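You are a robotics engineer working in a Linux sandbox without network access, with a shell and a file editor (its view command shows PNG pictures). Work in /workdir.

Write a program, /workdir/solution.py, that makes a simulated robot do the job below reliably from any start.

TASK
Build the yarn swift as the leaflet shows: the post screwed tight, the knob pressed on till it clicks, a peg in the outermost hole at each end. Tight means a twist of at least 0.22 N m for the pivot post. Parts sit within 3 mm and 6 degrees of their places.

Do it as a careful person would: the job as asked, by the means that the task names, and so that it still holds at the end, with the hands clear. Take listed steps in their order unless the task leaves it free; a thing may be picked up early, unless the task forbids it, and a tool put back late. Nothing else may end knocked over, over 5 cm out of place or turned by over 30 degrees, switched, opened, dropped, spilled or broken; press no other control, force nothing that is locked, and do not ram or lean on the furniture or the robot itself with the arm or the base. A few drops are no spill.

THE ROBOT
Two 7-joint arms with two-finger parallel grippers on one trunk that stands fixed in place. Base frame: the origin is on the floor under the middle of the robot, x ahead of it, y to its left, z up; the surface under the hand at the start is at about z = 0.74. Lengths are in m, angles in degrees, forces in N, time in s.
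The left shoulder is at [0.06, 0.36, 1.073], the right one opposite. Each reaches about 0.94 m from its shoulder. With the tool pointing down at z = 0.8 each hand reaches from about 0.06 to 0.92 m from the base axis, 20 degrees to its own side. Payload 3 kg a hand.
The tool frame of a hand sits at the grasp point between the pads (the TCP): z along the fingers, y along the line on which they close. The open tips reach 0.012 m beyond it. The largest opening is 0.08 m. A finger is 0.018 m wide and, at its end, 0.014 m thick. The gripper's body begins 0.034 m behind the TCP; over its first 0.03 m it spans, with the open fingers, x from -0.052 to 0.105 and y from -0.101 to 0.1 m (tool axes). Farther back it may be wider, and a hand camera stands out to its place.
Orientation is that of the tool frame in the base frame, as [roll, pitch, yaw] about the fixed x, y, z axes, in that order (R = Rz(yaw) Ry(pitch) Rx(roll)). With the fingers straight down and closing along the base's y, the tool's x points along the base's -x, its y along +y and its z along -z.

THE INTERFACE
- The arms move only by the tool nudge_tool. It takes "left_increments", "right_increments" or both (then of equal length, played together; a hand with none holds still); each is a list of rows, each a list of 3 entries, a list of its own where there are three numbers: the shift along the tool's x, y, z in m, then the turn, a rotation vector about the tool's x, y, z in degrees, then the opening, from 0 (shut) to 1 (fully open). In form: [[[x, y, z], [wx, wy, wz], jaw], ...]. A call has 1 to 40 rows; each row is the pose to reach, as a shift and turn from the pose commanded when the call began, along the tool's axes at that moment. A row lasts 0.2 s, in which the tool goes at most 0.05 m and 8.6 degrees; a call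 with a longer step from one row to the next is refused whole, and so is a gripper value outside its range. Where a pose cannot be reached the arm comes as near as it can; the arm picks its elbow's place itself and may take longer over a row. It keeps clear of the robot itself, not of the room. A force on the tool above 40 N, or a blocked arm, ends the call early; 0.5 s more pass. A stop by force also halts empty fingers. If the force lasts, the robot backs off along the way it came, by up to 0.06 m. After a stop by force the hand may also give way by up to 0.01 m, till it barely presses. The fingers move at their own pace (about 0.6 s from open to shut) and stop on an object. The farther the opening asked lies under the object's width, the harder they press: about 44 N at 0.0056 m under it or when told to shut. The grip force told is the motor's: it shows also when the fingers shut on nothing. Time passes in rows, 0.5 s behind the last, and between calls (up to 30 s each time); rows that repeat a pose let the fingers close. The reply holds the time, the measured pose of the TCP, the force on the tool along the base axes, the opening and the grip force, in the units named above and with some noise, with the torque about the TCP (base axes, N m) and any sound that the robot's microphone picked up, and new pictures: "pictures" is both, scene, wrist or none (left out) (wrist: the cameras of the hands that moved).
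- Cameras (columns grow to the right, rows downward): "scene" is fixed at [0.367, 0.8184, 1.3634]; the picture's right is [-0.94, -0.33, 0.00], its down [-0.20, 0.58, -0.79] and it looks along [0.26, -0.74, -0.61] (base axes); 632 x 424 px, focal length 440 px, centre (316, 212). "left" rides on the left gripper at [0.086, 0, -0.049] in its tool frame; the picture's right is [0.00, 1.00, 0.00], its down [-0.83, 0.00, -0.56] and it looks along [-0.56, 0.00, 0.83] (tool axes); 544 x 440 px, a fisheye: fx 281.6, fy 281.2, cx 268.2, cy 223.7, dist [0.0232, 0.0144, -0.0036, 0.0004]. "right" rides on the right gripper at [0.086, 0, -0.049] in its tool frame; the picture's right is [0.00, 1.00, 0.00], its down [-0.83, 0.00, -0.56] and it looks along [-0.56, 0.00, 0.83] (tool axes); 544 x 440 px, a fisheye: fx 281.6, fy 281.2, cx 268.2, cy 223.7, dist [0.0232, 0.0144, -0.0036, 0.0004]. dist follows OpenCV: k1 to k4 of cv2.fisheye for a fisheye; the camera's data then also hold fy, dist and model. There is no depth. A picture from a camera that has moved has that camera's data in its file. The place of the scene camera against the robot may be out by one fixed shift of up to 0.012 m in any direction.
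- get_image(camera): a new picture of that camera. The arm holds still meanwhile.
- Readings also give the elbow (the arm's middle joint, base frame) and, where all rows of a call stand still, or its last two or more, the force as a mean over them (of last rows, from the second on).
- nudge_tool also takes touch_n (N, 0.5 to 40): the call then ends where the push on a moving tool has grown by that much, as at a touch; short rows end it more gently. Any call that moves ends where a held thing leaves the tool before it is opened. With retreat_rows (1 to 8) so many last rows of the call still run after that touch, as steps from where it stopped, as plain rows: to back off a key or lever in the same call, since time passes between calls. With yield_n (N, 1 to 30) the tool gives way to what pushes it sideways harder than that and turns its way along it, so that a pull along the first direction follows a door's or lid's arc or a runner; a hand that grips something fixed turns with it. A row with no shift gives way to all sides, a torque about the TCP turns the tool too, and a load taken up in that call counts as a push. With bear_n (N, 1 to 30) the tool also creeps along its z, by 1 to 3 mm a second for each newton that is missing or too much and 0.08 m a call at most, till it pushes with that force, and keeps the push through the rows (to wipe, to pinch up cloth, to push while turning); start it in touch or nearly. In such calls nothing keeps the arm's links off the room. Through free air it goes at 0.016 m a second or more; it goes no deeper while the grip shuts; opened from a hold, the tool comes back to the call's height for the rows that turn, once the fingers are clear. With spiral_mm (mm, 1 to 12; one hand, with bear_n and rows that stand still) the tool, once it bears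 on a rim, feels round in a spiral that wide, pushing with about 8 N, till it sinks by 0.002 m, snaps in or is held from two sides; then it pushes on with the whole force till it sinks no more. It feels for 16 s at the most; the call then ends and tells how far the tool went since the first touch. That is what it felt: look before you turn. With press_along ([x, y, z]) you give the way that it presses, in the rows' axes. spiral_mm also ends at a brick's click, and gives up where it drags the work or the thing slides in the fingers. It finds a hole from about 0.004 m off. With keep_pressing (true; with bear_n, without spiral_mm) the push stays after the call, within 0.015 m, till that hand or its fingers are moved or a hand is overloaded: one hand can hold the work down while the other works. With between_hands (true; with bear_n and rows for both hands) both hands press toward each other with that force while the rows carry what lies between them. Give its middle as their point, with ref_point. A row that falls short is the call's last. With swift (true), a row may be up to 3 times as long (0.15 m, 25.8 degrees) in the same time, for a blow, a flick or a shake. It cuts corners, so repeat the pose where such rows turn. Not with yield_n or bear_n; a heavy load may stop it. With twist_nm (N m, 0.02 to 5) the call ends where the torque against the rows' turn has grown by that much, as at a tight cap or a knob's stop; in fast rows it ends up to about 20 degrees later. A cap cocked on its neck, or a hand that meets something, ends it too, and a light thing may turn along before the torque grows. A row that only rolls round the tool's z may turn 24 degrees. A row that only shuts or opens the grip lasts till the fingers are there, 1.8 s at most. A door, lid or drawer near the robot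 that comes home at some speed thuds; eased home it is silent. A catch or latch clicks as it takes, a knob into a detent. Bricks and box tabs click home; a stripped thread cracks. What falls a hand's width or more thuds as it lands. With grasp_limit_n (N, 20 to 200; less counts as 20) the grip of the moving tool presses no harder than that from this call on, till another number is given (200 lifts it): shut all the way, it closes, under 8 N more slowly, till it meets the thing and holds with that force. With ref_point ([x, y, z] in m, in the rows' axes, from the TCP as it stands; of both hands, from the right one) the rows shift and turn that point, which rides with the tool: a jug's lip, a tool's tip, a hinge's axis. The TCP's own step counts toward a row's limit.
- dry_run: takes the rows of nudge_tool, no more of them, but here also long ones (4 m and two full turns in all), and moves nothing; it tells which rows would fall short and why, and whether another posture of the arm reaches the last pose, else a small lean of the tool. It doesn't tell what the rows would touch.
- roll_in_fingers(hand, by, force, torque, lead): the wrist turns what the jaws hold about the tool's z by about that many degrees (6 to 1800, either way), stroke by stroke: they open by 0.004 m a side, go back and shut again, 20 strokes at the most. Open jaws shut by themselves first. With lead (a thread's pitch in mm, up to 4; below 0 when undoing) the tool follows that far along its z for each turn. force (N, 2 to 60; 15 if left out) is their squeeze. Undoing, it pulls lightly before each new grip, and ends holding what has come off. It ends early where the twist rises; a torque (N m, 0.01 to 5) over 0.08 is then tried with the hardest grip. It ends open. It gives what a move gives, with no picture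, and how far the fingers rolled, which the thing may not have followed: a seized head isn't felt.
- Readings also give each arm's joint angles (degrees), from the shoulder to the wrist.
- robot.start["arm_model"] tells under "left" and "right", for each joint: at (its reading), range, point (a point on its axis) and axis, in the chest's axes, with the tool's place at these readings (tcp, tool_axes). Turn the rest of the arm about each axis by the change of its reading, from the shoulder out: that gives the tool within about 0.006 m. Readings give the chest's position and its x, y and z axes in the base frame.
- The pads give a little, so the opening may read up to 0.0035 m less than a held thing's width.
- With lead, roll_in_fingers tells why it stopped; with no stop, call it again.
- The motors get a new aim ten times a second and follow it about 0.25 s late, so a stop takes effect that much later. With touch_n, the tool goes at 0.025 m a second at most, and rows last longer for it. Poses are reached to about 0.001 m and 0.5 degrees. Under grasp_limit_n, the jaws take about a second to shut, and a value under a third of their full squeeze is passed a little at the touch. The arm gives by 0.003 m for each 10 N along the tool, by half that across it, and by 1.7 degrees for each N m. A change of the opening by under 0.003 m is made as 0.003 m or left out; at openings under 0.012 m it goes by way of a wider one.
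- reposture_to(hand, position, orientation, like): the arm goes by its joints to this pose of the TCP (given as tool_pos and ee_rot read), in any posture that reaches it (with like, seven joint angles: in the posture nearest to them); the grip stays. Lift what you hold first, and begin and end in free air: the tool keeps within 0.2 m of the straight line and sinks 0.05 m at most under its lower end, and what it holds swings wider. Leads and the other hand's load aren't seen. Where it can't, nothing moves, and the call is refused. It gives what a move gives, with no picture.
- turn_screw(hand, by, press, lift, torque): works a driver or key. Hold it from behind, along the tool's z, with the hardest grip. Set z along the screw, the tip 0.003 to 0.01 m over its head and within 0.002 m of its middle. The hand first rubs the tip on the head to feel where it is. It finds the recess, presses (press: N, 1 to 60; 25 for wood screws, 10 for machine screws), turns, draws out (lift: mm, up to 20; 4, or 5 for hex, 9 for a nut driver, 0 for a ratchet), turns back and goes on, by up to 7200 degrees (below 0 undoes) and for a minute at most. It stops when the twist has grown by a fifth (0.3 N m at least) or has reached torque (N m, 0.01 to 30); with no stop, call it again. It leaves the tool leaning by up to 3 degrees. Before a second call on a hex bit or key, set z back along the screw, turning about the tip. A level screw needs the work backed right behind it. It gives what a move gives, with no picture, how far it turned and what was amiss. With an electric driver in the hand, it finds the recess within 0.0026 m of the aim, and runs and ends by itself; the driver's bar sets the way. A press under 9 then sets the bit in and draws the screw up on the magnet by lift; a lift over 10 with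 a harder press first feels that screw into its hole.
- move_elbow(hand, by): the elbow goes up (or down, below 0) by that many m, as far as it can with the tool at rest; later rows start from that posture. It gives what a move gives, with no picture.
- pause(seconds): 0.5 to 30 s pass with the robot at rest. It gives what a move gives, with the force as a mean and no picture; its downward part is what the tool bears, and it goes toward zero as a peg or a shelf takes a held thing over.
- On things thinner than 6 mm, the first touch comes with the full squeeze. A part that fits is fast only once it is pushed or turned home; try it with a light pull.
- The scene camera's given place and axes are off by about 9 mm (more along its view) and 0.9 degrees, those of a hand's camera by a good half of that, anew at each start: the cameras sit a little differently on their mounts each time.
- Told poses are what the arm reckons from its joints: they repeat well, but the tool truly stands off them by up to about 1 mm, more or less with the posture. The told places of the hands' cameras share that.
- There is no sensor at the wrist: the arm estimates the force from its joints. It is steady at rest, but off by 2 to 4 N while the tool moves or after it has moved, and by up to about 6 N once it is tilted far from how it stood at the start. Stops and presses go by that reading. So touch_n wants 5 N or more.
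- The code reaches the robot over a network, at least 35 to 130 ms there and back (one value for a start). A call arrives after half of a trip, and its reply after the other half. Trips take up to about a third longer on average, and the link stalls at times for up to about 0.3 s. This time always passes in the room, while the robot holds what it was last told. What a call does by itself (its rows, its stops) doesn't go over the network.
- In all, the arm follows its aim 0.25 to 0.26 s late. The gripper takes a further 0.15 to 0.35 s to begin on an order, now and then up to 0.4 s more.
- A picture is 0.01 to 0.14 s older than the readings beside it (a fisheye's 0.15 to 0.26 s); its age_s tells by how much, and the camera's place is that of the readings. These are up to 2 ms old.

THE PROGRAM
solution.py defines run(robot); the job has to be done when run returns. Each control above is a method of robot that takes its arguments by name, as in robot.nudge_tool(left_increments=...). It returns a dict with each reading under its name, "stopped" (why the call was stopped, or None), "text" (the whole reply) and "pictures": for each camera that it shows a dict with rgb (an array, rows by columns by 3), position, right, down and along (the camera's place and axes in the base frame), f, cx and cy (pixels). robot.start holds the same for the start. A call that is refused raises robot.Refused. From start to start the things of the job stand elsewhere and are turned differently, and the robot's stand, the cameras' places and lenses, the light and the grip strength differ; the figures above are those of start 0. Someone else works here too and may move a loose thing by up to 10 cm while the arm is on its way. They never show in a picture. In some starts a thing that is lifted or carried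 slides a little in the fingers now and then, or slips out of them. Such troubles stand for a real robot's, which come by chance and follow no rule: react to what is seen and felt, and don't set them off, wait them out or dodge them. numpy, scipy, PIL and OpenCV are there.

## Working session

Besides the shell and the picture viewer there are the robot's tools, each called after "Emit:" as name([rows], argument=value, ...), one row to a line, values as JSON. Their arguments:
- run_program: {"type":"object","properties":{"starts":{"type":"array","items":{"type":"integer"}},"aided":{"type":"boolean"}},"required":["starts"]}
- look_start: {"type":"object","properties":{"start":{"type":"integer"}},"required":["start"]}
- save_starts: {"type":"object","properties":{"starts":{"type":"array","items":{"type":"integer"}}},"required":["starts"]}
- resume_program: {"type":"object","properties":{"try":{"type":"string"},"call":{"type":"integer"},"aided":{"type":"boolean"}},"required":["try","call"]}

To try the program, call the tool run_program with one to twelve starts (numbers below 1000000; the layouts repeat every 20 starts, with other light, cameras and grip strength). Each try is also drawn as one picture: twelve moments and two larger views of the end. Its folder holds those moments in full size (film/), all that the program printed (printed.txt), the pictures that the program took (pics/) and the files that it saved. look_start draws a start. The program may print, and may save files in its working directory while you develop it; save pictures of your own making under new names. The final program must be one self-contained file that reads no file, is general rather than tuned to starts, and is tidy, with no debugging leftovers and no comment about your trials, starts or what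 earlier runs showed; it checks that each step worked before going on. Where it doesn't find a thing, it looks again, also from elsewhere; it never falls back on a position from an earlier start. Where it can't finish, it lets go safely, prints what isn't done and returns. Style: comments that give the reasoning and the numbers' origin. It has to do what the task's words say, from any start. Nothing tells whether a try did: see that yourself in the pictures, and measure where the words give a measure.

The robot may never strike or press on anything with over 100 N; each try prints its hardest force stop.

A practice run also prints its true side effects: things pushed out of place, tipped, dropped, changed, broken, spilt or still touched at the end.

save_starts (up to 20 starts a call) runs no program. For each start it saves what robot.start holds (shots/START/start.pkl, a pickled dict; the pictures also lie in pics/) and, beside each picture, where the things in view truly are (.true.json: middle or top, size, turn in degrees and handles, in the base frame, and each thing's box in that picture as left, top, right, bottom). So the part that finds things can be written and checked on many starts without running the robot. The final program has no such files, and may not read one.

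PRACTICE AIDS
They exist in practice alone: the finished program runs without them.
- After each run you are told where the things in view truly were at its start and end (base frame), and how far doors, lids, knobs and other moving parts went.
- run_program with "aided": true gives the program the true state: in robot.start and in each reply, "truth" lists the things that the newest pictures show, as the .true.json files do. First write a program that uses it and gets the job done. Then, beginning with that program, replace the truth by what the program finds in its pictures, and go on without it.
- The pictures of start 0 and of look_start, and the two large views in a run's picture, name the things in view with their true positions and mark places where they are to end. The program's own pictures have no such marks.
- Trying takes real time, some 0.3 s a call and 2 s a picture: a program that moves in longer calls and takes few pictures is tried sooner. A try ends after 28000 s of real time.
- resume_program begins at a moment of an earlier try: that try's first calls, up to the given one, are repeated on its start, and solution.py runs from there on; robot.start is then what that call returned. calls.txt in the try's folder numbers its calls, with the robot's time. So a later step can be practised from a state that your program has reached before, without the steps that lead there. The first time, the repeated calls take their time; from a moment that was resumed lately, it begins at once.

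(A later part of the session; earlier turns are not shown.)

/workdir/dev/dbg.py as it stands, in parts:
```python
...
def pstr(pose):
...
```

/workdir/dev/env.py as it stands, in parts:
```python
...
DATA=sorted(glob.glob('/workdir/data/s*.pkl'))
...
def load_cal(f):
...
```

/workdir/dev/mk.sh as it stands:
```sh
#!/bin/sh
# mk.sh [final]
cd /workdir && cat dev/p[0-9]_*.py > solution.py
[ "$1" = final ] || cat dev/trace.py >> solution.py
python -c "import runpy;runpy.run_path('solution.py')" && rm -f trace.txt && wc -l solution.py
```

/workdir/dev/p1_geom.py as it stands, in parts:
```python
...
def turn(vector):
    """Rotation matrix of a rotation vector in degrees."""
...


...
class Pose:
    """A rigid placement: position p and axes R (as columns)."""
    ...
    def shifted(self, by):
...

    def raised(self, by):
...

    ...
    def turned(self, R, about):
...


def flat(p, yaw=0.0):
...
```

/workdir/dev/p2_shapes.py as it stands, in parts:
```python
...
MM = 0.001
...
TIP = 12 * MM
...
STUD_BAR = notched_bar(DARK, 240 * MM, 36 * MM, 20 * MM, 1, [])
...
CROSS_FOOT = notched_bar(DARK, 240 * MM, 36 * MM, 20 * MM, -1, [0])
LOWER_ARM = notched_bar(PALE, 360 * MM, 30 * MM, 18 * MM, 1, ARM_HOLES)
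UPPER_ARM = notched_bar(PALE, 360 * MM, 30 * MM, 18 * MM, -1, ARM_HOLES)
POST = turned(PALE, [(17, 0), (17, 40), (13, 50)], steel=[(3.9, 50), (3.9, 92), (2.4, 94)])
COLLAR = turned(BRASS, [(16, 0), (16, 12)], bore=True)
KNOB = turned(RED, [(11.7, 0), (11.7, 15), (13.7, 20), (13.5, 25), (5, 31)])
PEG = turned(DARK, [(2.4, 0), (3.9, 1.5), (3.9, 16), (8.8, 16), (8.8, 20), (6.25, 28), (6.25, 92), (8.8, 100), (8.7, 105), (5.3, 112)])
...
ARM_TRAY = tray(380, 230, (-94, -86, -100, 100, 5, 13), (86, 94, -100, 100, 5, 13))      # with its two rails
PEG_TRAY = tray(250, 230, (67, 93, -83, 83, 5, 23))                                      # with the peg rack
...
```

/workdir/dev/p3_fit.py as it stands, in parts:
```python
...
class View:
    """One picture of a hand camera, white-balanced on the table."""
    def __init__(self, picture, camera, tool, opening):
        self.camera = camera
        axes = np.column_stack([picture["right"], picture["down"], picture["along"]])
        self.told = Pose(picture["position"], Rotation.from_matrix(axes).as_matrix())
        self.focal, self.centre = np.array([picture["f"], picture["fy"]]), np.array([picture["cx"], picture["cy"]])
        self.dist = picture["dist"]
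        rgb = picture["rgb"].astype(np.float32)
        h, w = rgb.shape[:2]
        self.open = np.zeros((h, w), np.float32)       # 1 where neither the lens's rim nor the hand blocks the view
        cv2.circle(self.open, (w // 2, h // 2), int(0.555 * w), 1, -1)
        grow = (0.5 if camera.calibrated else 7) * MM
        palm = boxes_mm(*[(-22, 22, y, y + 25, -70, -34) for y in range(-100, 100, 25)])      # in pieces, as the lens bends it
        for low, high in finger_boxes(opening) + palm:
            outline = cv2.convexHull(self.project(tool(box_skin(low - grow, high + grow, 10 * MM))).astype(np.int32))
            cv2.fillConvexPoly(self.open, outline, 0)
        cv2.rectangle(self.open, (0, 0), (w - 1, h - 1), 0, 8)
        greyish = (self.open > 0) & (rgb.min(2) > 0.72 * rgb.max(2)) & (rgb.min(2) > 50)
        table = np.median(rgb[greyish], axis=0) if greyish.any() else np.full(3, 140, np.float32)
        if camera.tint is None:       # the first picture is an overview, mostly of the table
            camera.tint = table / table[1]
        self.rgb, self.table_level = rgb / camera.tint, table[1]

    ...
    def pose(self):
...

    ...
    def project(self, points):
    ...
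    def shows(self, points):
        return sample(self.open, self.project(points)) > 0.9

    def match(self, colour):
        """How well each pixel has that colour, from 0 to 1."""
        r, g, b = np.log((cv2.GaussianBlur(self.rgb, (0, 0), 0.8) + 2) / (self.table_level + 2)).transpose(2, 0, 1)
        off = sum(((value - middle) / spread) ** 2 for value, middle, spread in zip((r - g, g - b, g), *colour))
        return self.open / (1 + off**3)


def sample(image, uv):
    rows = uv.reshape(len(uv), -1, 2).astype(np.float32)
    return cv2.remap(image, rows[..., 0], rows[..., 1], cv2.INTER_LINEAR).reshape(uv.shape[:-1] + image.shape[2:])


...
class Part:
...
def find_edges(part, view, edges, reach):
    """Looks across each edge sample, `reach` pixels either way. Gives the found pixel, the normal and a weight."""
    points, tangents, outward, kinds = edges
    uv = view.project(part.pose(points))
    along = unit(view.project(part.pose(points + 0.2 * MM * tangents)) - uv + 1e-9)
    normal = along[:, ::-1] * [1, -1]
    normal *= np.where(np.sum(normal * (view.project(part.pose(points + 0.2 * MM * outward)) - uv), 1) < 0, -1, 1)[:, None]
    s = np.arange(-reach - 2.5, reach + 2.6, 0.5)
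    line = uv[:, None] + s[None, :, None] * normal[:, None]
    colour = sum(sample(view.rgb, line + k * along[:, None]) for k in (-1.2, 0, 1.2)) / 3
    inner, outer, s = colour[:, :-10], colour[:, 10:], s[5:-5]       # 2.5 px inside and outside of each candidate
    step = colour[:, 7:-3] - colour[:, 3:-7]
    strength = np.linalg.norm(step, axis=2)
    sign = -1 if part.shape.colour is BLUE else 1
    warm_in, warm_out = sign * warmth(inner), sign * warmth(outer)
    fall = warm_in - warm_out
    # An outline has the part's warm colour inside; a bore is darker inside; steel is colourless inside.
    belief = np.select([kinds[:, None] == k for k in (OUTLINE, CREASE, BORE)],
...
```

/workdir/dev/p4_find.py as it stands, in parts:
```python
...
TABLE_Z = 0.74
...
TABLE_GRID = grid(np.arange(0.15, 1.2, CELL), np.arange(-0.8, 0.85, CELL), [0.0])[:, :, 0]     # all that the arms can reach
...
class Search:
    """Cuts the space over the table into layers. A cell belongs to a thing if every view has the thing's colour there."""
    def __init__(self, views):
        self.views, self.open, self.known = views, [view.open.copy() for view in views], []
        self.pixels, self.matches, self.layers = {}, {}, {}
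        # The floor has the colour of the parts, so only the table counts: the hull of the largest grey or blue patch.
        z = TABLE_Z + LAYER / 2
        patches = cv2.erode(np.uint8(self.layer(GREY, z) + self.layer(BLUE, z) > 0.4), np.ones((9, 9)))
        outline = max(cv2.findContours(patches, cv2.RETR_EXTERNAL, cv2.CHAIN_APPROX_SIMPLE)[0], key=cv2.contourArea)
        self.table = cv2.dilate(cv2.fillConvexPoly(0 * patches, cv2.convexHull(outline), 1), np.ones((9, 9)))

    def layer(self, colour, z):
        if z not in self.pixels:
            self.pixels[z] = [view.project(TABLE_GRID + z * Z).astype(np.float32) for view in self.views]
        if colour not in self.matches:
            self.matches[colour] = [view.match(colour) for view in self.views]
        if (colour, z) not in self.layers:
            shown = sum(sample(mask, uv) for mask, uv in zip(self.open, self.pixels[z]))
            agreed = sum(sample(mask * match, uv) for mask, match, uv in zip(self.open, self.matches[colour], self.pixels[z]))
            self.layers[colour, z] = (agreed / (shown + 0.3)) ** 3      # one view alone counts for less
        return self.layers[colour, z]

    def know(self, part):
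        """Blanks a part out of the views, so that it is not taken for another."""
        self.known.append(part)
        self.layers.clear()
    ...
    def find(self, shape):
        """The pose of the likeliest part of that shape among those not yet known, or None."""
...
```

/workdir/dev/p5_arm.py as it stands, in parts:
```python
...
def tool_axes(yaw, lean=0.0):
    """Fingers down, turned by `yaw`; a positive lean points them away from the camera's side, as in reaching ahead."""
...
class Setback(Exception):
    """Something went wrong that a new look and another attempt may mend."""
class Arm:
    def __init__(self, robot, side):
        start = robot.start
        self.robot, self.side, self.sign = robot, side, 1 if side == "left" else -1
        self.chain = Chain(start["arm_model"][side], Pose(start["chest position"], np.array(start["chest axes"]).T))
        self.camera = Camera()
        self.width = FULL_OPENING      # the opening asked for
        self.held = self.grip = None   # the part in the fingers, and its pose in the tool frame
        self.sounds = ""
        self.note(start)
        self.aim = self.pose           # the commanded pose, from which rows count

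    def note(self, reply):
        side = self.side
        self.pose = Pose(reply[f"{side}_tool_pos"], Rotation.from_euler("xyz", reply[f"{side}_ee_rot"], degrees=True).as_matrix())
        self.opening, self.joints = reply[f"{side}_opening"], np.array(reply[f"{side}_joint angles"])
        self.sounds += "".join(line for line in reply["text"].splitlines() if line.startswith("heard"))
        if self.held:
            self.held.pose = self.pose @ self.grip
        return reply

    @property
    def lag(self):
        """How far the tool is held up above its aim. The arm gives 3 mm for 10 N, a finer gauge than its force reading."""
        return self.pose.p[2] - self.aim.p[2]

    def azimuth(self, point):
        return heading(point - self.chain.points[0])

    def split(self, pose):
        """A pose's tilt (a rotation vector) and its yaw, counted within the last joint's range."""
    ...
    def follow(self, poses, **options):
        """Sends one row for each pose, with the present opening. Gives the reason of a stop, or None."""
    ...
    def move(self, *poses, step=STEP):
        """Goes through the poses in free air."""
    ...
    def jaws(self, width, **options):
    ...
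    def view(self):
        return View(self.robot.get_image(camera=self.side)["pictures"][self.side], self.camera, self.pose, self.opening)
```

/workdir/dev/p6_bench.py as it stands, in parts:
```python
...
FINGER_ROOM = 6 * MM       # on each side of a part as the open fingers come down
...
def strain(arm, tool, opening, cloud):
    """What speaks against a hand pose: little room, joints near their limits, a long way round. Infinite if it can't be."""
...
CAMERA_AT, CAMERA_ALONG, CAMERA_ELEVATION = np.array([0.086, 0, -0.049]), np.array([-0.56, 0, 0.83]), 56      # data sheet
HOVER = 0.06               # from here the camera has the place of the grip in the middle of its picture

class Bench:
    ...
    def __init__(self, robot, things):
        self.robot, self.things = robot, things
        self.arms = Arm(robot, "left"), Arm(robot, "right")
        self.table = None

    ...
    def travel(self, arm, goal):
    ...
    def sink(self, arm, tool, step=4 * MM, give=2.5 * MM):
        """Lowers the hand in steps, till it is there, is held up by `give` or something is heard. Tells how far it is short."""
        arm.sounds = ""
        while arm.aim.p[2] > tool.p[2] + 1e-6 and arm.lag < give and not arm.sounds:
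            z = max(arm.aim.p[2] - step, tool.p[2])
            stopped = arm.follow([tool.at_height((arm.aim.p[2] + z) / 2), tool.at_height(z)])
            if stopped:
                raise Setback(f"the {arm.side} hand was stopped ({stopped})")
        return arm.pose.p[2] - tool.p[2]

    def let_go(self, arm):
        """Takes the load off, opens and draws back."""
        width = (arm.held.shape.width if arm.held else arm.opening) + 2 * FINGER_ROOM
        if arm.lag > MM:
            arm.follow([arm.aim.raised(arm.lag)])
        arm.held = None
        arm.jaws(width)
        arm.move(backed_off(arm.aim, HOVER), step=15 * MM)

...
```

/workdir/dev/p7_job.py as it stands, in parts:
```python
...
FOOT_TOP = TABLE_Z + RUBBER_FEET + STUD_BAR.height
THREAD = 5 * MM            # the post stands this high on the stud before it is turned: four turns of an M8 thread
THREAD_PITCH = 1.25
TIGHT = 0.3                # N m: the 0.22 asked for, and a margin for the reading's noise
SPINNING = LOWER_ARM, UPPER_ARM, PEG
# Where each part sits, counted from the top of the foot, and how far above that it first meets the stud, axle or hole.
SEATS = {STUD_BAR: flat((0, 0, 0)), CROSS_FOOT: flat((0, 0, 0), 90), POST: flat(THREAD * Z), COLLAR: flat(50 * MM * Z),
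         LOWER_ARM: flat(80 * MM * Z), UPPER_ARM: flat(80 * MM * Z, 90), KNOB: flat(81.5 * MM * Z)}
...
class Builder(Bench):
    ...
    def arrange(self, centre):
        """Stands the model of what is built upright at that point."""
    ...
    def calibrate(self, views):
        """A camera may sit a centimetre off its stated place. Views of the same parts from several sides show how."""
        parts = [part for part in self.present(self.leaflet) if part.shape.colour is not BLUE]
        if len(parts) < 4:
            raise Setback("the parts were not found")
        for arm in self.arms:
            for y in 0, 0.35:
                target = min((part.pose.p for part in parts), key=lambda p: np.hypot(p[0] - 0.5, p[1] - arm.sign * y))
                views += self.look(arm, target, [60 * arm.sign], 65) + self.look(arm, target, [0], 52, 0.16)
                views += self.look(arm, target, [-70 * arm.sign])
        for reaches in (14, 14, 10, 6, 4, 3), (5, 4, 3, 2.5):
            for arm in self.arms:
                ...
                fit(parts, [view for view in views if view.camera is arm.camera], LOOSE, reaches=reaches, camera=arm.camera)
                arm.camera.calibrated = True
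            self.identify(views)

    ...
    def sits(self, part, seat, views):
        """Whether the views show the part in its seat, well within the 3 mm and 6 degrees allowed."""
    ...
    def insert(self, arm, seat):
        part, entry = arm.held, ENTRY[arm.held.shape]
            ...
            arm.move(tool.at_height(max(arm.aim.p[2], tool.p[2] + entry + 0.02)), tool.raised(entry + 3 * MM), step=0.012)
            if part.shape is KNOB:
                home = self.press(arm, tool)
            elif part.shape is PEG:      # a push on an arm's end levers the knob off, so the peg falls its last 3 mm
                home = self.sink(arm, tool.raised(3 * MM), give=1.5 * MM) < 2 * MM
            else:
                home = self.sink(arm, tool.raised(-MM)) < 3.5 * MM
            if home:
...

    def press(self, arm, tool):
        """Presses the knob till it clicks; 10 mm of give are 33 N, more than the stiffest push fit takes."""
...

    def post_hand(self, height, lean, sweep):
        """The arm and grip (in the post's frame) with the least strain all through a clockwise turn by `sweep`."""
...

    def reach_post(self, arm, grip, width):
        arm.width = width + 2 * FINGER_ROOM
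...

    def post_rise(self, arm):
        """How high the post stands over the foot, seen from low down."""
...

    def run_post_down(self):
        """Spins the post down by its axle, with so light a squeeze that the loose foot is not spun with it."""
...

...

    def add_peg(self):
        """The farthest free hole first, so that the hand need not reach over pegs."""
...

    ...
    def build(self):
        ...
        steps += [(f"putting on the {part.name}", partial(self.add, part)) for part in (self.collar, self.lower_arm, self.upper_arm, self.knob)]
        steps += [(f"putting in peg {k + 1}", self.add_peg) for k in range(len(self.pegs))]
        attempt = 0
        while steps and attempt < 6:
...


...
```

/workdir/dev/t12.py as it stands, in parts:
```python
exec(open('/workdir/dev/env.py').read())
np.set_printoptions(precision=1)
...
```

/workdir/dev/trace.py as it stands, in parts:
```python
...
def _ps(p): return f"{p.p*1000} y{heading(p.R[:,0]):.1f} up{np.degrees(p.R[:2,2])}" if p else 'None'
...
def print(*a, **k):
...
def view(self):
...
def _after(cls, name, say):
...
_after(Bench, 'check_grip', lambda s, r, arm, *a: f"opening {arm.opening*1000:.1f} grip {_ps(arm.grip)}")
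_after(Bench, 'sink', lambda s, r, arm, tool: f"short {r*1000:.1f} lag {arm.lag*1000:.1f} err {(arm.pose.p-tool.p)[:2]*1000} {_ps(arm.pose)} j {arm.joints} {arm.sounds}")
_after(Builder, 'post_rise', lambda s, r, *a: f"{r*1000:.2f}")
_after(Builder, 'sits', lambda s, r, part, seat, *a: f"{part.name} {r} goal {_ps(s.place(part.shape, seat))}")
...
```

```bash
cd /workdir; python - <<'E'
import re
def sub(f,a,b,n=1):
    s=open(f).read(); assert s.count(a)>=1,(f,a); open(f,'w').write(s.replace(a,b) if n==0 else s.replace(a,b,n))
J='dev/p7_job.py'; B='dev/p6_bench.py'; A='dev/p5_arm.py'
sub(J,'''                arm.camera.calibrated = True
''','''                # The views fix the camera's height least well; the things' known heights over the table do that.
                too_high = np.median([part.pose.p[2] - TABLE_Z - RESTS[part.shape] for part in sorted(parts, key=lambda part: -part.support)[:7]])
                arm.camera.mount = arm.camera.mount.shifted(np.clip(too_high, -3 * MM, 3 * MM) * FINGERS_IN_CAMERA)
                arm.camera.calibrated = True
''')
sub(J,'''SPINNING = LOWER''','''RESTS = {STUD_BAR: 23 * MM, CROSS_FOOT: 23 * MM, LOWER_ARM: 31 * MM, UPPER_ARM: 31 * MM,       # over the table, as laid out
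         POST: 5 * MM, COLLAR: 5 * MM, KNOB: 5 * MM, PEG: 7 * MM}
SPINNING = LOWER''')
sub(B,'''HOVER = 0.06''','''FINGERS_IN_CAMERA = np.array([0, -0.56, 0.83])
HOVER = 0.06''')
sub(J,'''            if part.shape is KNOB:
                home = self.press(arm, tool)
            elif part.shape is PEG:''','''            if part.shape is PEG:''')
sub(J,'''                home = self.sink(arm, tool.raised(-MM)) < 3.5 * MM''','''                home = self.sink(arm, tool.raised(-MM)) < 5 * MM''')
s=open(J).read()
i,j=s.index('    def press(self'),s.index('    def post_hand')
s=s[:i]+s[j:]
i,j=s.index('    def post_hand'),s.index('    def reach_post')
s=s[:i]+'''    def post_hand(self, height, lean, sweep, *touched):
        """The arm and pose (from the post's foot) with the least strain all through a clockwise turn by `sweep`."""
        cloud, foot = self.cloud(self.post, *touched), flat(self.post.pose.p)
        yaws = range(-180, 180, 15)
        options = []
        for arm in self.arms:
            strains = [strain(arm, foot @ Pose(height * Z, tool_axes(yaw, lean)), POST.width + 2 * FINGER_ROOM, cloud) for yaw in yaws]
            options += [(max(strains[i - k] for k in range(sweep // 15 + 1)), arm, yaw) for i, yaw in enumerate(yaws)]
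        cost, arm, yaw = min(options, key=lambda option: option[0])
        if cost == np.inf:
            raise Setback("no hand can get at the post")
        return arm, Pose(height * Z, tool_axes(yaw, lean))

'''+s[j:]
i,j=s.index('    def run_post_down'),s.index('    def add_peg')
s=s[:i]+'''    def twist(self, arm, thickness, sweep, step, torque):
        """One clockwise stroke at the post. Tells whether it met that torque."""
        arm.jaws(0)
        if abs(arm.opening - thickness) > 4 * MM:
            raise Setback("the fingers missed the post")
        arm.follow([arm.aim.raised(-k * MM) for k in (1.5, 3, 4.5)])        # some 10 N, which keep the loose foot from spinning
        stopped = arm.follow([arm.aim.turned(turn(-a * Z), arm.aim.p) for a in np.arange(0, sweep, step) + step], twist_nm=torque)
        self.release(arm)
        return "torque" in (stopped or "")

    def run_post_down(self):
        """Spins the post down by its axle."""
        for _ in range(4):
            arm, grip = self.post_hand(70 * MM, 0, 150)
            self.reach_post(arm, grip, AXLE)
            start = arm.aim
            for _ in range(11):
                if self.twist(arm, AXLE, 150, 7.5, TIGHT / 2):
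                    break
                arm.move(start)
            self.let_go(arm)
            if self.post_rise(arm) < 0.9 * MM:
                return
        raise Setback("the post does not go down")

    def tighten_post(self):
        """The thin axle slips in the fingers at 0.2 N m, so a leaning hand takes the wood."""
        stops = 0
        for _ in range(8):
            arm, grip = self.post_hand(32 * MM, -45, 60)
            self.reach_post(arm, grip, POST.width)
            stops += self.twist(arm, POST.width, 60, 1.5, TIGHT)
            self.let_go(arm)
            if stops == 2:         # once more than needed, as one stop could be the reading's noise
                if self.post_rise(arm) > 1.5 * MM:
                    raise Setback("the post is tight but not down")
                self.built[self.post] = flat((0, 0, 0))
                return self.arrange(self.centre)
        raise Setback("the post does not get tight")

    def press_knob(self):
        """With the shut fingertips, under which the knob can stand straight; between the pads it would swivel and jam."""
        if self.knob_is_fast():
            return
        arm, touch = self.post_hand(SEATS[KNOB].p[2] + KNOB.height + TIP, 0, 0, self.knob)
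        self.travel(arm, touch.shifted(self.centre + 0.04 * Z))
        if not self.sits(self.knob, SEATS[KNOB], [arm.view()]):
            raise Setback("the knob is not on the axle")
        arm.jaws(0)
        arm.move(touch.shifted(self.centre + 4 * MM * Z), step=8 * MM)
        before = arm.force
        while not self.knob_is_fast() and np.linalg.norm(arm.force - before) < 31 and arm.aim.p[2] > FOOT_TOP + touch.p[2] - 0.02:
            arm.follow([arm.aim.raised(-2 * MM)] * 2)       # about 5 N a step; push fits take up to 25 N, and 40 N stop the arm
        arm.move(arm.aim.raised(HOVER), step=8 * MM)
        if not self.knob_is_fast():
            raise Setback("the knob did not click")

    def knob_is_fast(self):
        """It snaps as it goes on and pops as it comes off."""
        return max(self.sounds.rfind("snap"), self.sounds.rfind("click")) > self.sounds.rfind("pop")

'''+s[j:]
s=s.replace('''        steps += [(f"putting in peg {k + 1}", self.add_peg) for k in range(len(self.pegs))]
''','''        steps += [("pressing the knob on", self.press_knob)]
        steps += [(f"putting in peg {k + 1}", self.add_peg) for k in range(len(self.pegs))]
        steps += [("checking the knob", self.press_knob)]
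''')
s=s.replace("THREAD_PITCH = 1.25\n","AXLE = 8 * MM\n")
s=s.replace('''        return max(self.sounds.rfind("snap"), self.sounds.rfind("click")) > self.sounds.rfind("pop")''','''        heard = " ".join(self.sounds)
        return heard.rfind("snap") > heard.rfind("pop")''')
open(J,'w').write(s)
sub(A,'def __init__(self, robot, side):','def __init__(self, robot, side, sounds):')
sub(A,'''        self.sounds = ""
''','''        self.sounds = sounds           # all that the microphone has heard, shared by both arms
''')
sub(A,'''        self.sounds += "".join(line for line in reply["text"].splitlines() if line.startswith("heard"))
''','''        self.force = np.array(reply[f"{side}_ft_force"])
        self.listen(reply)
''')
sub(A,'''    @property
    def lag''','''    def listen(self, reply):
        self.sounds += [line for line in reply["text"].splitlines() if line.startswith("heard")]
        return reply

    @property
    def lag''')
sub(A,'''View(self.robot.get_image(camera=self.side)["pictures"]''','''View(self.listen(self.robot.get_image(camera=self.side))["pictures"]''')
sub(B,'''        self.robot, self.things = robot, things
        self.arms = Arm(robot, "left"), Arm(robot, "right")''','''        self.robot, self.things, self.sounds = robot, things, []
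        self.arms = [Arm(robot, side, self.sounds) for side in ("left", "right")]''')
sub(B,'''till it is there, is held up by `give` or something is heard. Tells how far it is short."""
        arm.sounds = ""
        while arm.aim.p[2] > tool.p[2] + 1e-6 and arm.lag < give and not arm.sounds:''','''till it is there or is held up by `give`. Tells how far it is short."""
        while arm.aim.p[2] > tool.p[2] + 1e-6 and arm.lag < give:''')
sub(B,'''    def let_go(self, arm):
        """Takes the load off, opens and draws back."""
        width = (arm.held.shape.width if arm.held else arm.opening) + 2 * FINGER_ROOM
        if arm.lag > MM:
            arm.follow([arm.aim.raised(arm.lag)])
        arm.held = None
        arm.jaws(width)
''','''    def release(self, arm):
        """Takes the load off and opens."""
        width = (arm.held.shape.width if arm.held else arm.opening) + 2 * FINGER_ROOM
        if arm.lag > MM:
            arm.follow([arm.aim.raised(arm.lag)])
        arm.held = None
        arm.jaws(width)

    def let_go(self, arm):
        if arm.width == 0:
            self.release(arm)
''')
sub('dev/trace.py'," {arm.sounds}\")"," F {arm.force}\")")
sub('dev/trace.py',"_after(Builder, 'post_rise'","_after(Builder, 'twist', lambda s, r, arm, *a: f'{r} {_ps(arm.pose)}')\n_after(Builder, 'post_rise'")
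E
dev/mk.sh
```

```text
1471 solution.py
```

Emit:
run_program(starts=[40,41,42,44,47,48,49,50,51,57,58,59], aided=true)

```text
start 40: the simulator could not run this start; take another

start 41: the simulator could not run this start; take another

start 42: the simulator could not run this start; take another

start 44: the simulator could not run this start; take another

start 47: the simulator could not run this start; take another

start 48: the simulator could not run this start; take another

start 49: the simulator could not run this start; take another

start 50: the simulator could not run this start; take another

start 51: the simulator could not run this start; take another

start 57: the simulator could not run this start; take another

start 58: the simulator could not run this start; take another

start 59: the program did not end by itself; ended at 105 s after 45 calls; force stops 0; side effects: none; picture: runs/020_start59/film.png
truly, at the start (base frame, m): studded foot bar middle [0.57, 0.127, 0.758], turned -61.0 degrees; cross foot middle [0.418, 0.2, 0.759], turned -68.0 degrees; bearing collar middle [0.516, -0.205, 0.751], turned -49.0 degrees; notched arm middle [0.425, 0.568, 0.749], turned 19.0 degrees; notched arm middle [0.472, 0.395, 0.762], turned 23.0 degrees; yarn peg middle [0.625, -0.102, 0.803], turned -49.0 degrees; yarn peg middle [0.654, -0.136, 0.803], turned -49.0 degrees; yarn peg middle [0.683, -0.17, 0.803], turned -49.0 degrees; yarn peg middle [0.713, -0.204, 0.803], turned -49.0 degrees; pivot post middle [0.643, -0.254, 0.792], turned -49.0 degrees; axle knob middle [0.555, -0.25, 0.76], turned -49.0 degrees; blue peg tray middle [0.608, -0.205, 0.751], turned -49.0 degrees; blue arm tray middle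 [0.473, 0.391, 0.746], turned -67.0 degrees; yarn swift leaflet middle [0.904, 0.202, 0.873], turned -79.0 degrees
truly, at the end (base frame, m): studded foot bar middle [0.57, 0.127, 0.758], turned -61.0 degrees; cross foot middle [0.418, 0.2, 0.759], turned -68.0 degrees; bearing collar middle [0.516, -0.205, 0.751], turned -49.0 degrees; notched arm middle [0.425, 0.568, 0.749], turned 19.0 degrees; notched arm middle [0.472, 0.395, 0.762], turned 23.0 degrees; yarn peg middle [0.625, -0.102, 0.803], turned -49.0 degrees; yarn peg middle [0.654, -0.136, 0.803], turned -49.0 degrees; yarn peg middle [0.683, -0.17, 0.803], turned -49.0 degrees; yarn peg middle [0.713, -0.204, 0.803], turned -49.0 degrees; pivot post middle [0.643, -0.254, 0.792], turned -49.0 degrees; axle knob middle [0.555, -0.25, 0.76], turned -49.0 degrees; blue peg tray middle [0.608, -0.205, 0.751], turned -49.0 degrees; blue arm tray middle [0.473, 0.391, 0.746], turned -67.0 degrees
```

```bash
cd /workdir; ls -la runs | tail -15; ls -la runs/020_start59; cat runs/020_start59/printed.txt | tail; tail -30 runs/020_start59/trace.txt; tail -3 runs/020_start59/calls.txt; free -m; nproc; cat /sys/fs/cgroup/memory.max
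```

```text
drwxr-xr-x  4 agent agent 4096 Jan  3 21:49 017_start25
drwxr-xr-x  4 agent agent 4096 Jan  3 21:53 018_start25
drwxr-xr-x  4 agent agent 4096 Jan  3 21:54 019_start25
drwxr-xr-x  4 agent agent 4096 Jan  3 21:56 020_start40
drwxr-xr-x  4 agent agent 4096 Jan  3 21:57 020_start41
drwxr-xr-x  4 agent agent 4096 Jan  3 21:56 020_start42
drwxr-xr-x  4 agent agent 4096 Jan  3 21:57 020_start44
drwxr-xr-x  4 agent agent 4096 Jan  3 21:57 020_start47
drwxr-xr-x  4 agent agent 4096 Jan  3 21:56 020_start48
drwxr-xr-x  4 agent agent 4096 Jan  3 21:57 020_start49
drwxr-xr-x  4 agent agent 4096 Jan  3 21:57 020_start50
drwxr-xr-x  4 agent agent 4096 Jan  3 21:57 020_start51
drwxr-xr-x  4 agent agent 4096 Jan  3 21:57 020_start57
drwxr-xr-x  4 agent agent 4096 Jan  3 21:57 020_start58
drwxr-xr-x  4 agent agent 4096 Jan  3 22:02 020_start59
total 1604
drwxr-xr-x  4 agent agent    4096 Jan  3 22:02 .
drwxr-xr-x 46 agent agent    4096 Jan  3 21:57 ..
-rw-r--r--  1 agent agent     914 Jan  1  1970 calls.txt
drwxr-xr-x  2 agent agent    4096 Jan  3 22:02 film
-rw-r--r--  1 agent agent 1534987 Jan  1  1970 film.png
drwxr-xr-x  2 agent agent    4096 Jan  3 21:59 pics
-rw-r--r--  1 agent agent       0 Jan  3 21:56 printed.txt
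-rw-r--r--  1 agent agent   77968 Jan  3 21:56 solution.py
-rw-r--r--  1 agent agent     983 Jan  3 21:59 trace.txt
[19 t29 c18] identify 
     STUD_BAR [567. 124. 767.] y-60.0 up[0. 0.]
     CROSS_FOOT [414. 196. 767.] y-66.0 up[0. 0.]
     UPPER_ARM [462. 394. 771.] y24.0 up[0. 0.]
     LOWER_ARM [414. 565. 771.] y18.0 up[0. 0.]
     KNOB [ 555. -251.  743.] y0.0 up[0. 0.]
     POST [ 642. -254.  743.] y0.0 up[0. 0.]
     COLLAR [ 516. -203.  743.] y0.0 up[0. 0.]
     PEG [ 711. -206.  747.] y0.0 up[0. 0.]
     PEG [ 684. -173.  747.] y0.0 up[0. 0.]
     PEG [ 627. -104.  747.] y0.0 up[0. 0.]
     PEG [ 654. -137.  747.] y0.0 up[0. 0.]
     PEG_TRAY [ 609. -206.  740.] y39.0 up[0. 0.]
     ARM_TRAY [468. 391. 740.] y24.0 up[0. 0.]
     LEAFLET [816. 184. 740.] y12.0 up[0. 0.]
[45 t104 c22] fit#0 calibrate<g [11, 12, 13] 0.91 STUD_BAR [570.1 126.9 763.2] y-60.9 up[-0.5 -0.2] 0.90 0.91 0.98 0.98 1.00 1.00 0.90 0.91 0.89 0.61 0.76
[45 t104 c23] fit#1 calibrate<g [17, 18, 19] 0.91 STUD_BAR [570.5 126.3 763.8] y-61.0 up[-0.5 -0.2] 0.97 0.96 0.98 1.00 0.92 1.00 0.96 0.89 0.84 0.79 0.86
43 100.7 s get_image
44 104.5 s nudge_tool
45 104.6 s get_image
               total        used        free      shared  buff/cache   available
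Mem:            3984         310        3737          13         123        3674
Swap:              0           0           0
2cat: /sys/fs/cgroup/memory.max: No such file or directory
```

```bash
cd /workdir; for d in runs/020_*; do echo $d $(tail -1 $d/trace.txt | cut -c1-60); done; dmesg 2>/dev/null | tail -5; ps aux --sort=-rss | head -5 | cut -c1-200
cat > dev/t13.py <<'E'
exec(open('/workdir/dev/env.py').read())
import resource
print(resource.getrusage(0).ru_maxrss/1000)
L,C,V=load_cal(DATA[0]); del L
print(len(V),resource.getrusage(0).ru_maxrss/1000)
t=time.process_time()
S=Search(V)
for s in STUD_BAR,CROSS_FOOT,UPPER_ARM,LOWER_ARM,KNOB,POST,COLLAR,PEG,PEG,PEG,PEG,PEG_TRAY,ARM_TRAY:
    p=S.find(s); S.know(Part(s,p)); print(pstr(p),round(time.process_time()-t,1),resource.getrusage(0).ru_maxrss/1000)
E
python dev/t13.py
```

```text
runs/020_start40 LEAFLET [930. 22. 740.] y3.0 up[0. 0.]
runs/020_start41 [45 t106 c23] fit#1 calibrate<g [17, 18, 19] 0.87 STUD_BAR [
runs/020_start42 [44 t104 c87] fit#3 calibrate<g [17, 18, 19] 0.87 STUD_BAR [
runs/020_start44 [44 t104 c28] fit#1 calibrate<g [17, 18, 19] 0.91 STUD_BAR [
runs/020_start47 [45 t104 c28] fit#1 calibrate<g [17, 18, 19] 0.86 STUD_BAR [
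runs/020_start48 [44 t106 c24] fit#1 calibrate<g [17, 18, 19] 0.81 STUD_BAR [
runs/020_start49 [45 t108 c23] fit#1 calibrate<g [17, 18, 19] 0.81 STUD_BAR [
runs/020_start50 [47 t108 c23] fit#1 calibrate<g [17, 18, 19] 0.8 STUD_BAR [6
runs/020_start51 [45 t101 c29] fit#1 calibrate<g [17, 18, 19] 0.79 STUD_BAR [
runs/020_start57 [45 t106 c28] fit#1 calibrate<g [17, 18, 19] 0.79 STUD_BAR [
runs/020_start58 [44 t106 c23] fit#1 calibrate<g [17, 18, 19] 0.64 STUD_BAR [
runs/020_start59 [45 t104 c23] fit#1 calibrate<g [17, 18, 19] 0.91 STUD_BAR [
USER       PID %CPU %MEM    VSZ   RSS TTY      STAT START   TIME COMMAND
root         1  0.5  0.3  65568 13584 ?        S<Ll 20:53   0:24 /process_api --firecracker-init --addr 0.0.0.0:2024 --max-ws-buffer-size 32768 --block-local-connections --log-vsock-port 5002 --contro
agent    21225  0.0  0.1   7112  4236 ?        R    22:11   0:00 ps aux --sort=-rss
agent      770  0.0  0.0   6156  3660 ?        Ss   20:53   0:00 bash /dev/fd/3
91.42
16 167.172
[704.1832  67.5162 763.0969] yaw 70.82 up [-0.7405  0.2475] 5.3 370.684
[639.8171 276.6021 771.6736] yaw -25.09 up [ 1.3946 -5.4472] 6.9 370.684
[717.0534 401.2158 771.8417] yaw -8.13 up [ 0.0076 -0.0208] 9.6 376.084
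[726.8339 469.0023 770.9898] yaw -8.03 up [-0.1102 -1.349 ] 12.8 376.188
[ 499.3721 -246.548   745.1854] yaw -4.58 up [0.1229 2.0624] 13.2 390.416
[ 556.4097 -314.0528  745.0714] yaw -0.20 up [0.0456 0.1808] 14.3 448.312
[ 507.1873 -186.7187  745.4649] yaw 3.33 up [-0.604   1.4849] 14.6 454.744
[ 656.1886 -198.7037  746.8097] yaw -4.84 up [0.4597 0.1574] 16.6 536.58
[ 638.8391 -332.4704  746.3371] yaw 7.58 up [0.7267 0.0514] 17.4 536.58
[ 644.9593 -288.0101  746.877 ] yaw 5.00 up [0.4853 0.2014] 18.1 536.58
[ 651.0051 -243.0254  747.0945] yaw -6.94 up [ 0.0543 -0.1898] 18.6 536.58
[ 569.7461 -255.6262  738.075 ] yaw -7.60 up [ 0.0283 -0.1457] 21.1 536.58
[718.4013 397.8824 738.7182] yaw -8.11 up [0.3935 0.5887] 23.1 536.58
```

```bash
cd /workdir; cat > dev/sub.py <<'E'
def sub(f,a,b,n=1):
    s=open(f).read(); assert s.count(a)>=1,(f,a); open(f,'w').write(s.replace(a,b) if n==0 else s.replace(a,b,n))
def cut(f,a,b,new):
    s=open(f).read(); i=s.index(a); j=s.index(b,i) if b else len(s); open(f,'w').write(s[:i]+new+s[j:])
G,S,F,D,A,B,J=['/workdir/dev/'+n for n in 'p1_geom.py p2_shapes.py p3_fit.py p4_find.py p5_arm.py p6_bench.py p7_job.py'.split()]
TR='/workdir/dev/trace.py'
E
python - <<'E'
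exec(open('dev/sub.py').read())
sub(F,"np.zeros((h, w), np.float32)       #","np.zeros((h, w), np.uint8)       #")
sub(F,"self.rgb, self.table_level = rgb / camera.tint, table[1]","self.rgb, self.table_level = cv2.convertScaleAbs(rgb / camera.tint), table[1]")
sub(F,"self.project(points)) > 0.9","self.project(points)) > 0")
sub(F,"from 0 to 1.","from 0 to 255.")
sub(F,"cv2.GaussianBlur(self.rgb, (0, 0), 0.8)","cv2.GaussianBlur(np.float32(self.rgb), (0, 0), 0.8)")
sub(F,"return self.open / (1 + off**3)","return np.uint8(255 * self.open / (1 + off**3))")
sub(F,"sum(sample(view.rgb, line + k * along[:, None]) for k in (-1.2, 0, 1.2)) / 3","sum(sample(view.rgb, line + k * along[:, None]) / 3 for k in (-1.2, 0, 1.2))")
sub(D,"self.pixels, self.matches, self.layers = {}, {}, {}","self.matches, self.layers = {}, {}")
cut(D,"        if z not in self.pixels:","        return self.layers[colour, z]",'''        if colour not in self.matches:
            self.matches[colour] = [view.match(colour) for view in self.views]
        if (colour, z) not in self.layers:
            shown, agreed = np.zeros((2, *TABLE_GRID.shape[:2]), np.float32)
            for view, mask, match in zip(self.views, self.open, self.matches[colour]):
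                coarse = np.float32(view.project(TABLE_GRID[2::5, 2::5] + z * Z))      # every fifth cell is enough to project
                uv = cv2.resize(coarse, shown.shape[::-1])
                shown += sample(mask, uv)
                agreed += sample(mask * match, uv)
            self.layers[colour, z] = (agreed / 255 / (shown + 0.3)) ** 3      # one view alone counts for less
''')
sub(F,'''    rows = uv.reshape(len(uv), -1, 2).astype(np.float32)
    return cv2.remap(image, rows[..., 0], rows[..., 1], cv2.INTER_LINEAR)''','''    rows = np.ascontiguousarray(uv.reshape(len(uv), -1, 2), np.float32)
    return cv2.remap(image, rows, None, cv2.INTER_LINEAR)''')
E
python -c "
exec(open('dev/env.py').read());print(TABLE_GRID.shape)"; time python dev/t13.py; python -m cProfile -s tottime dev/t13.py | sed -n '16,40p' | cut -c1-150
```

```text
(350, 550, 3)
91.46
16 126.384
[704.1832  67.5176 763.0932] yaw 70.82 up [-0.7516  0.2511] 3.4 157.7
[639.8282 276.5979 771.68  ] yaw -25.09 up [ 1.3951 -5.4619] 5.0 157.7
[717.045  401.2195 771.8453] yaw -8.13 up [ 0.0075 -0.0133] 7.9 159.676
[726.8271 468.992  770.9796] yaw -8.02 up [-0.1249 -1.4885] 11.0 159.816
[ 499.3592 -246.5847  745.1816] yaw -4.46 up [0.1872 2.2655] 11.5 161.24
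[ 556.4097 -314.0525  745.0637] yaw -0.19 up [0.0467 0.1737] 11.9 161.268
[ 507.2219 -186.8362  745.4686] yaw -1.14 up [-0.8156  2.4586] 12.2 163.572
[ 656.1441 -198.6883  746.7546] yaw -4.84 up [0.4957 0.1554] 13.1 165.724
[ 638.9233 -332.446   746.3876] yaw 7.98 up [0.6574 0.0283] 14.0 165.736
[ 644.9907 -288.0021  746.8611] yaw 4.69 up [0.444  0.1946] 14.9 165.736
[ 651.0031 -243.0289  747.0724] yaw -6.40 up [ 0.056  -0.1932] 15.8 165.736
[ 569.6907 -255.6466  738.1613] yaw -7.65 up [ 0.0349 -0.1583] 18.3 165.736
[718.4426 397.842  738.6543] yaw -8.07 up [0.3867 0.5867] 20.4 165.736
         3790182 function calls (3774452 primitive calls) in 19.306 seconds

   Ordered by: internal time

   ncalls  tottime  percall  cumtime  percall filename:lineno(function)
     1170    8.307    0.007    8.307    0.007 {filter2D}
   190338    2.174    0.000    2.174    0.000 {method 'reduce' of 'numpy.ufunc' objects}
     8343    0.850    0.000    0.850    0.000 {remap}
     4524    0.774    0.000    1.783    0.000 p2_shapes.py:76(holds)
    25555    0.646    0.000    0.997    0.000 p3_fit.py:42(pixels)
    53510    0.527    0.000    0.538    0.000 p1_geom.py:61(__call__)
     4608    0.457    0.000    1.400    0.000 p3_fit.py:84(hidden)
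       13    0.416    0.032   12.802    0.985 p4_find.py:64(candidates)
     2304    0.410    0.000    0.963    0.000 p2_shapes.py:99(edges)
     1469    0.287    0.000    1.256    0.001 p3_fit.py:110(find_edges)
     1172    0.286    0.000    1.808    0.002 p4_find.py:41(layer)
    59285    0.282    0.000    0.579    0.000 _linalg.py:2623(norm)
       24    0.273    0.011    5.089    0.212 p3_fit.py:147(fit)
    20549    0.121    0.000    0.121    0.000 p1_geom.py:16(turn)
       96    0.120    0.001    0.264    0.003 p3_fit.py:55(match)
     5876    0.118    0.000    0.253    0.000 p3_fit.py:119(<genexpr>)
    42049    0.117    0.000    0.176    0.000 p1_geom.py:64(inverse)
     1170    0.110    0.000    0.110    0.000 {built-in method scipy.ndimage._nd_image.binary_erosion2}
    37668    0.104    0.000    0.190    0.000 _shape_base_impl.py:1211(tile)
      816    0.101    0.000    0.101    0.000 {resize}
real	0m21.452s
user	0m20.940s
sys	0m0.687s
```

```bash
cd /workdir; rm -rf runs/020_* runs/012_* runs/014_*; dev/mk.sh; df -h . | tail -1
```

```text
1473 solution.py
/dev/vda        252G  1.8G   80G   3% /
```

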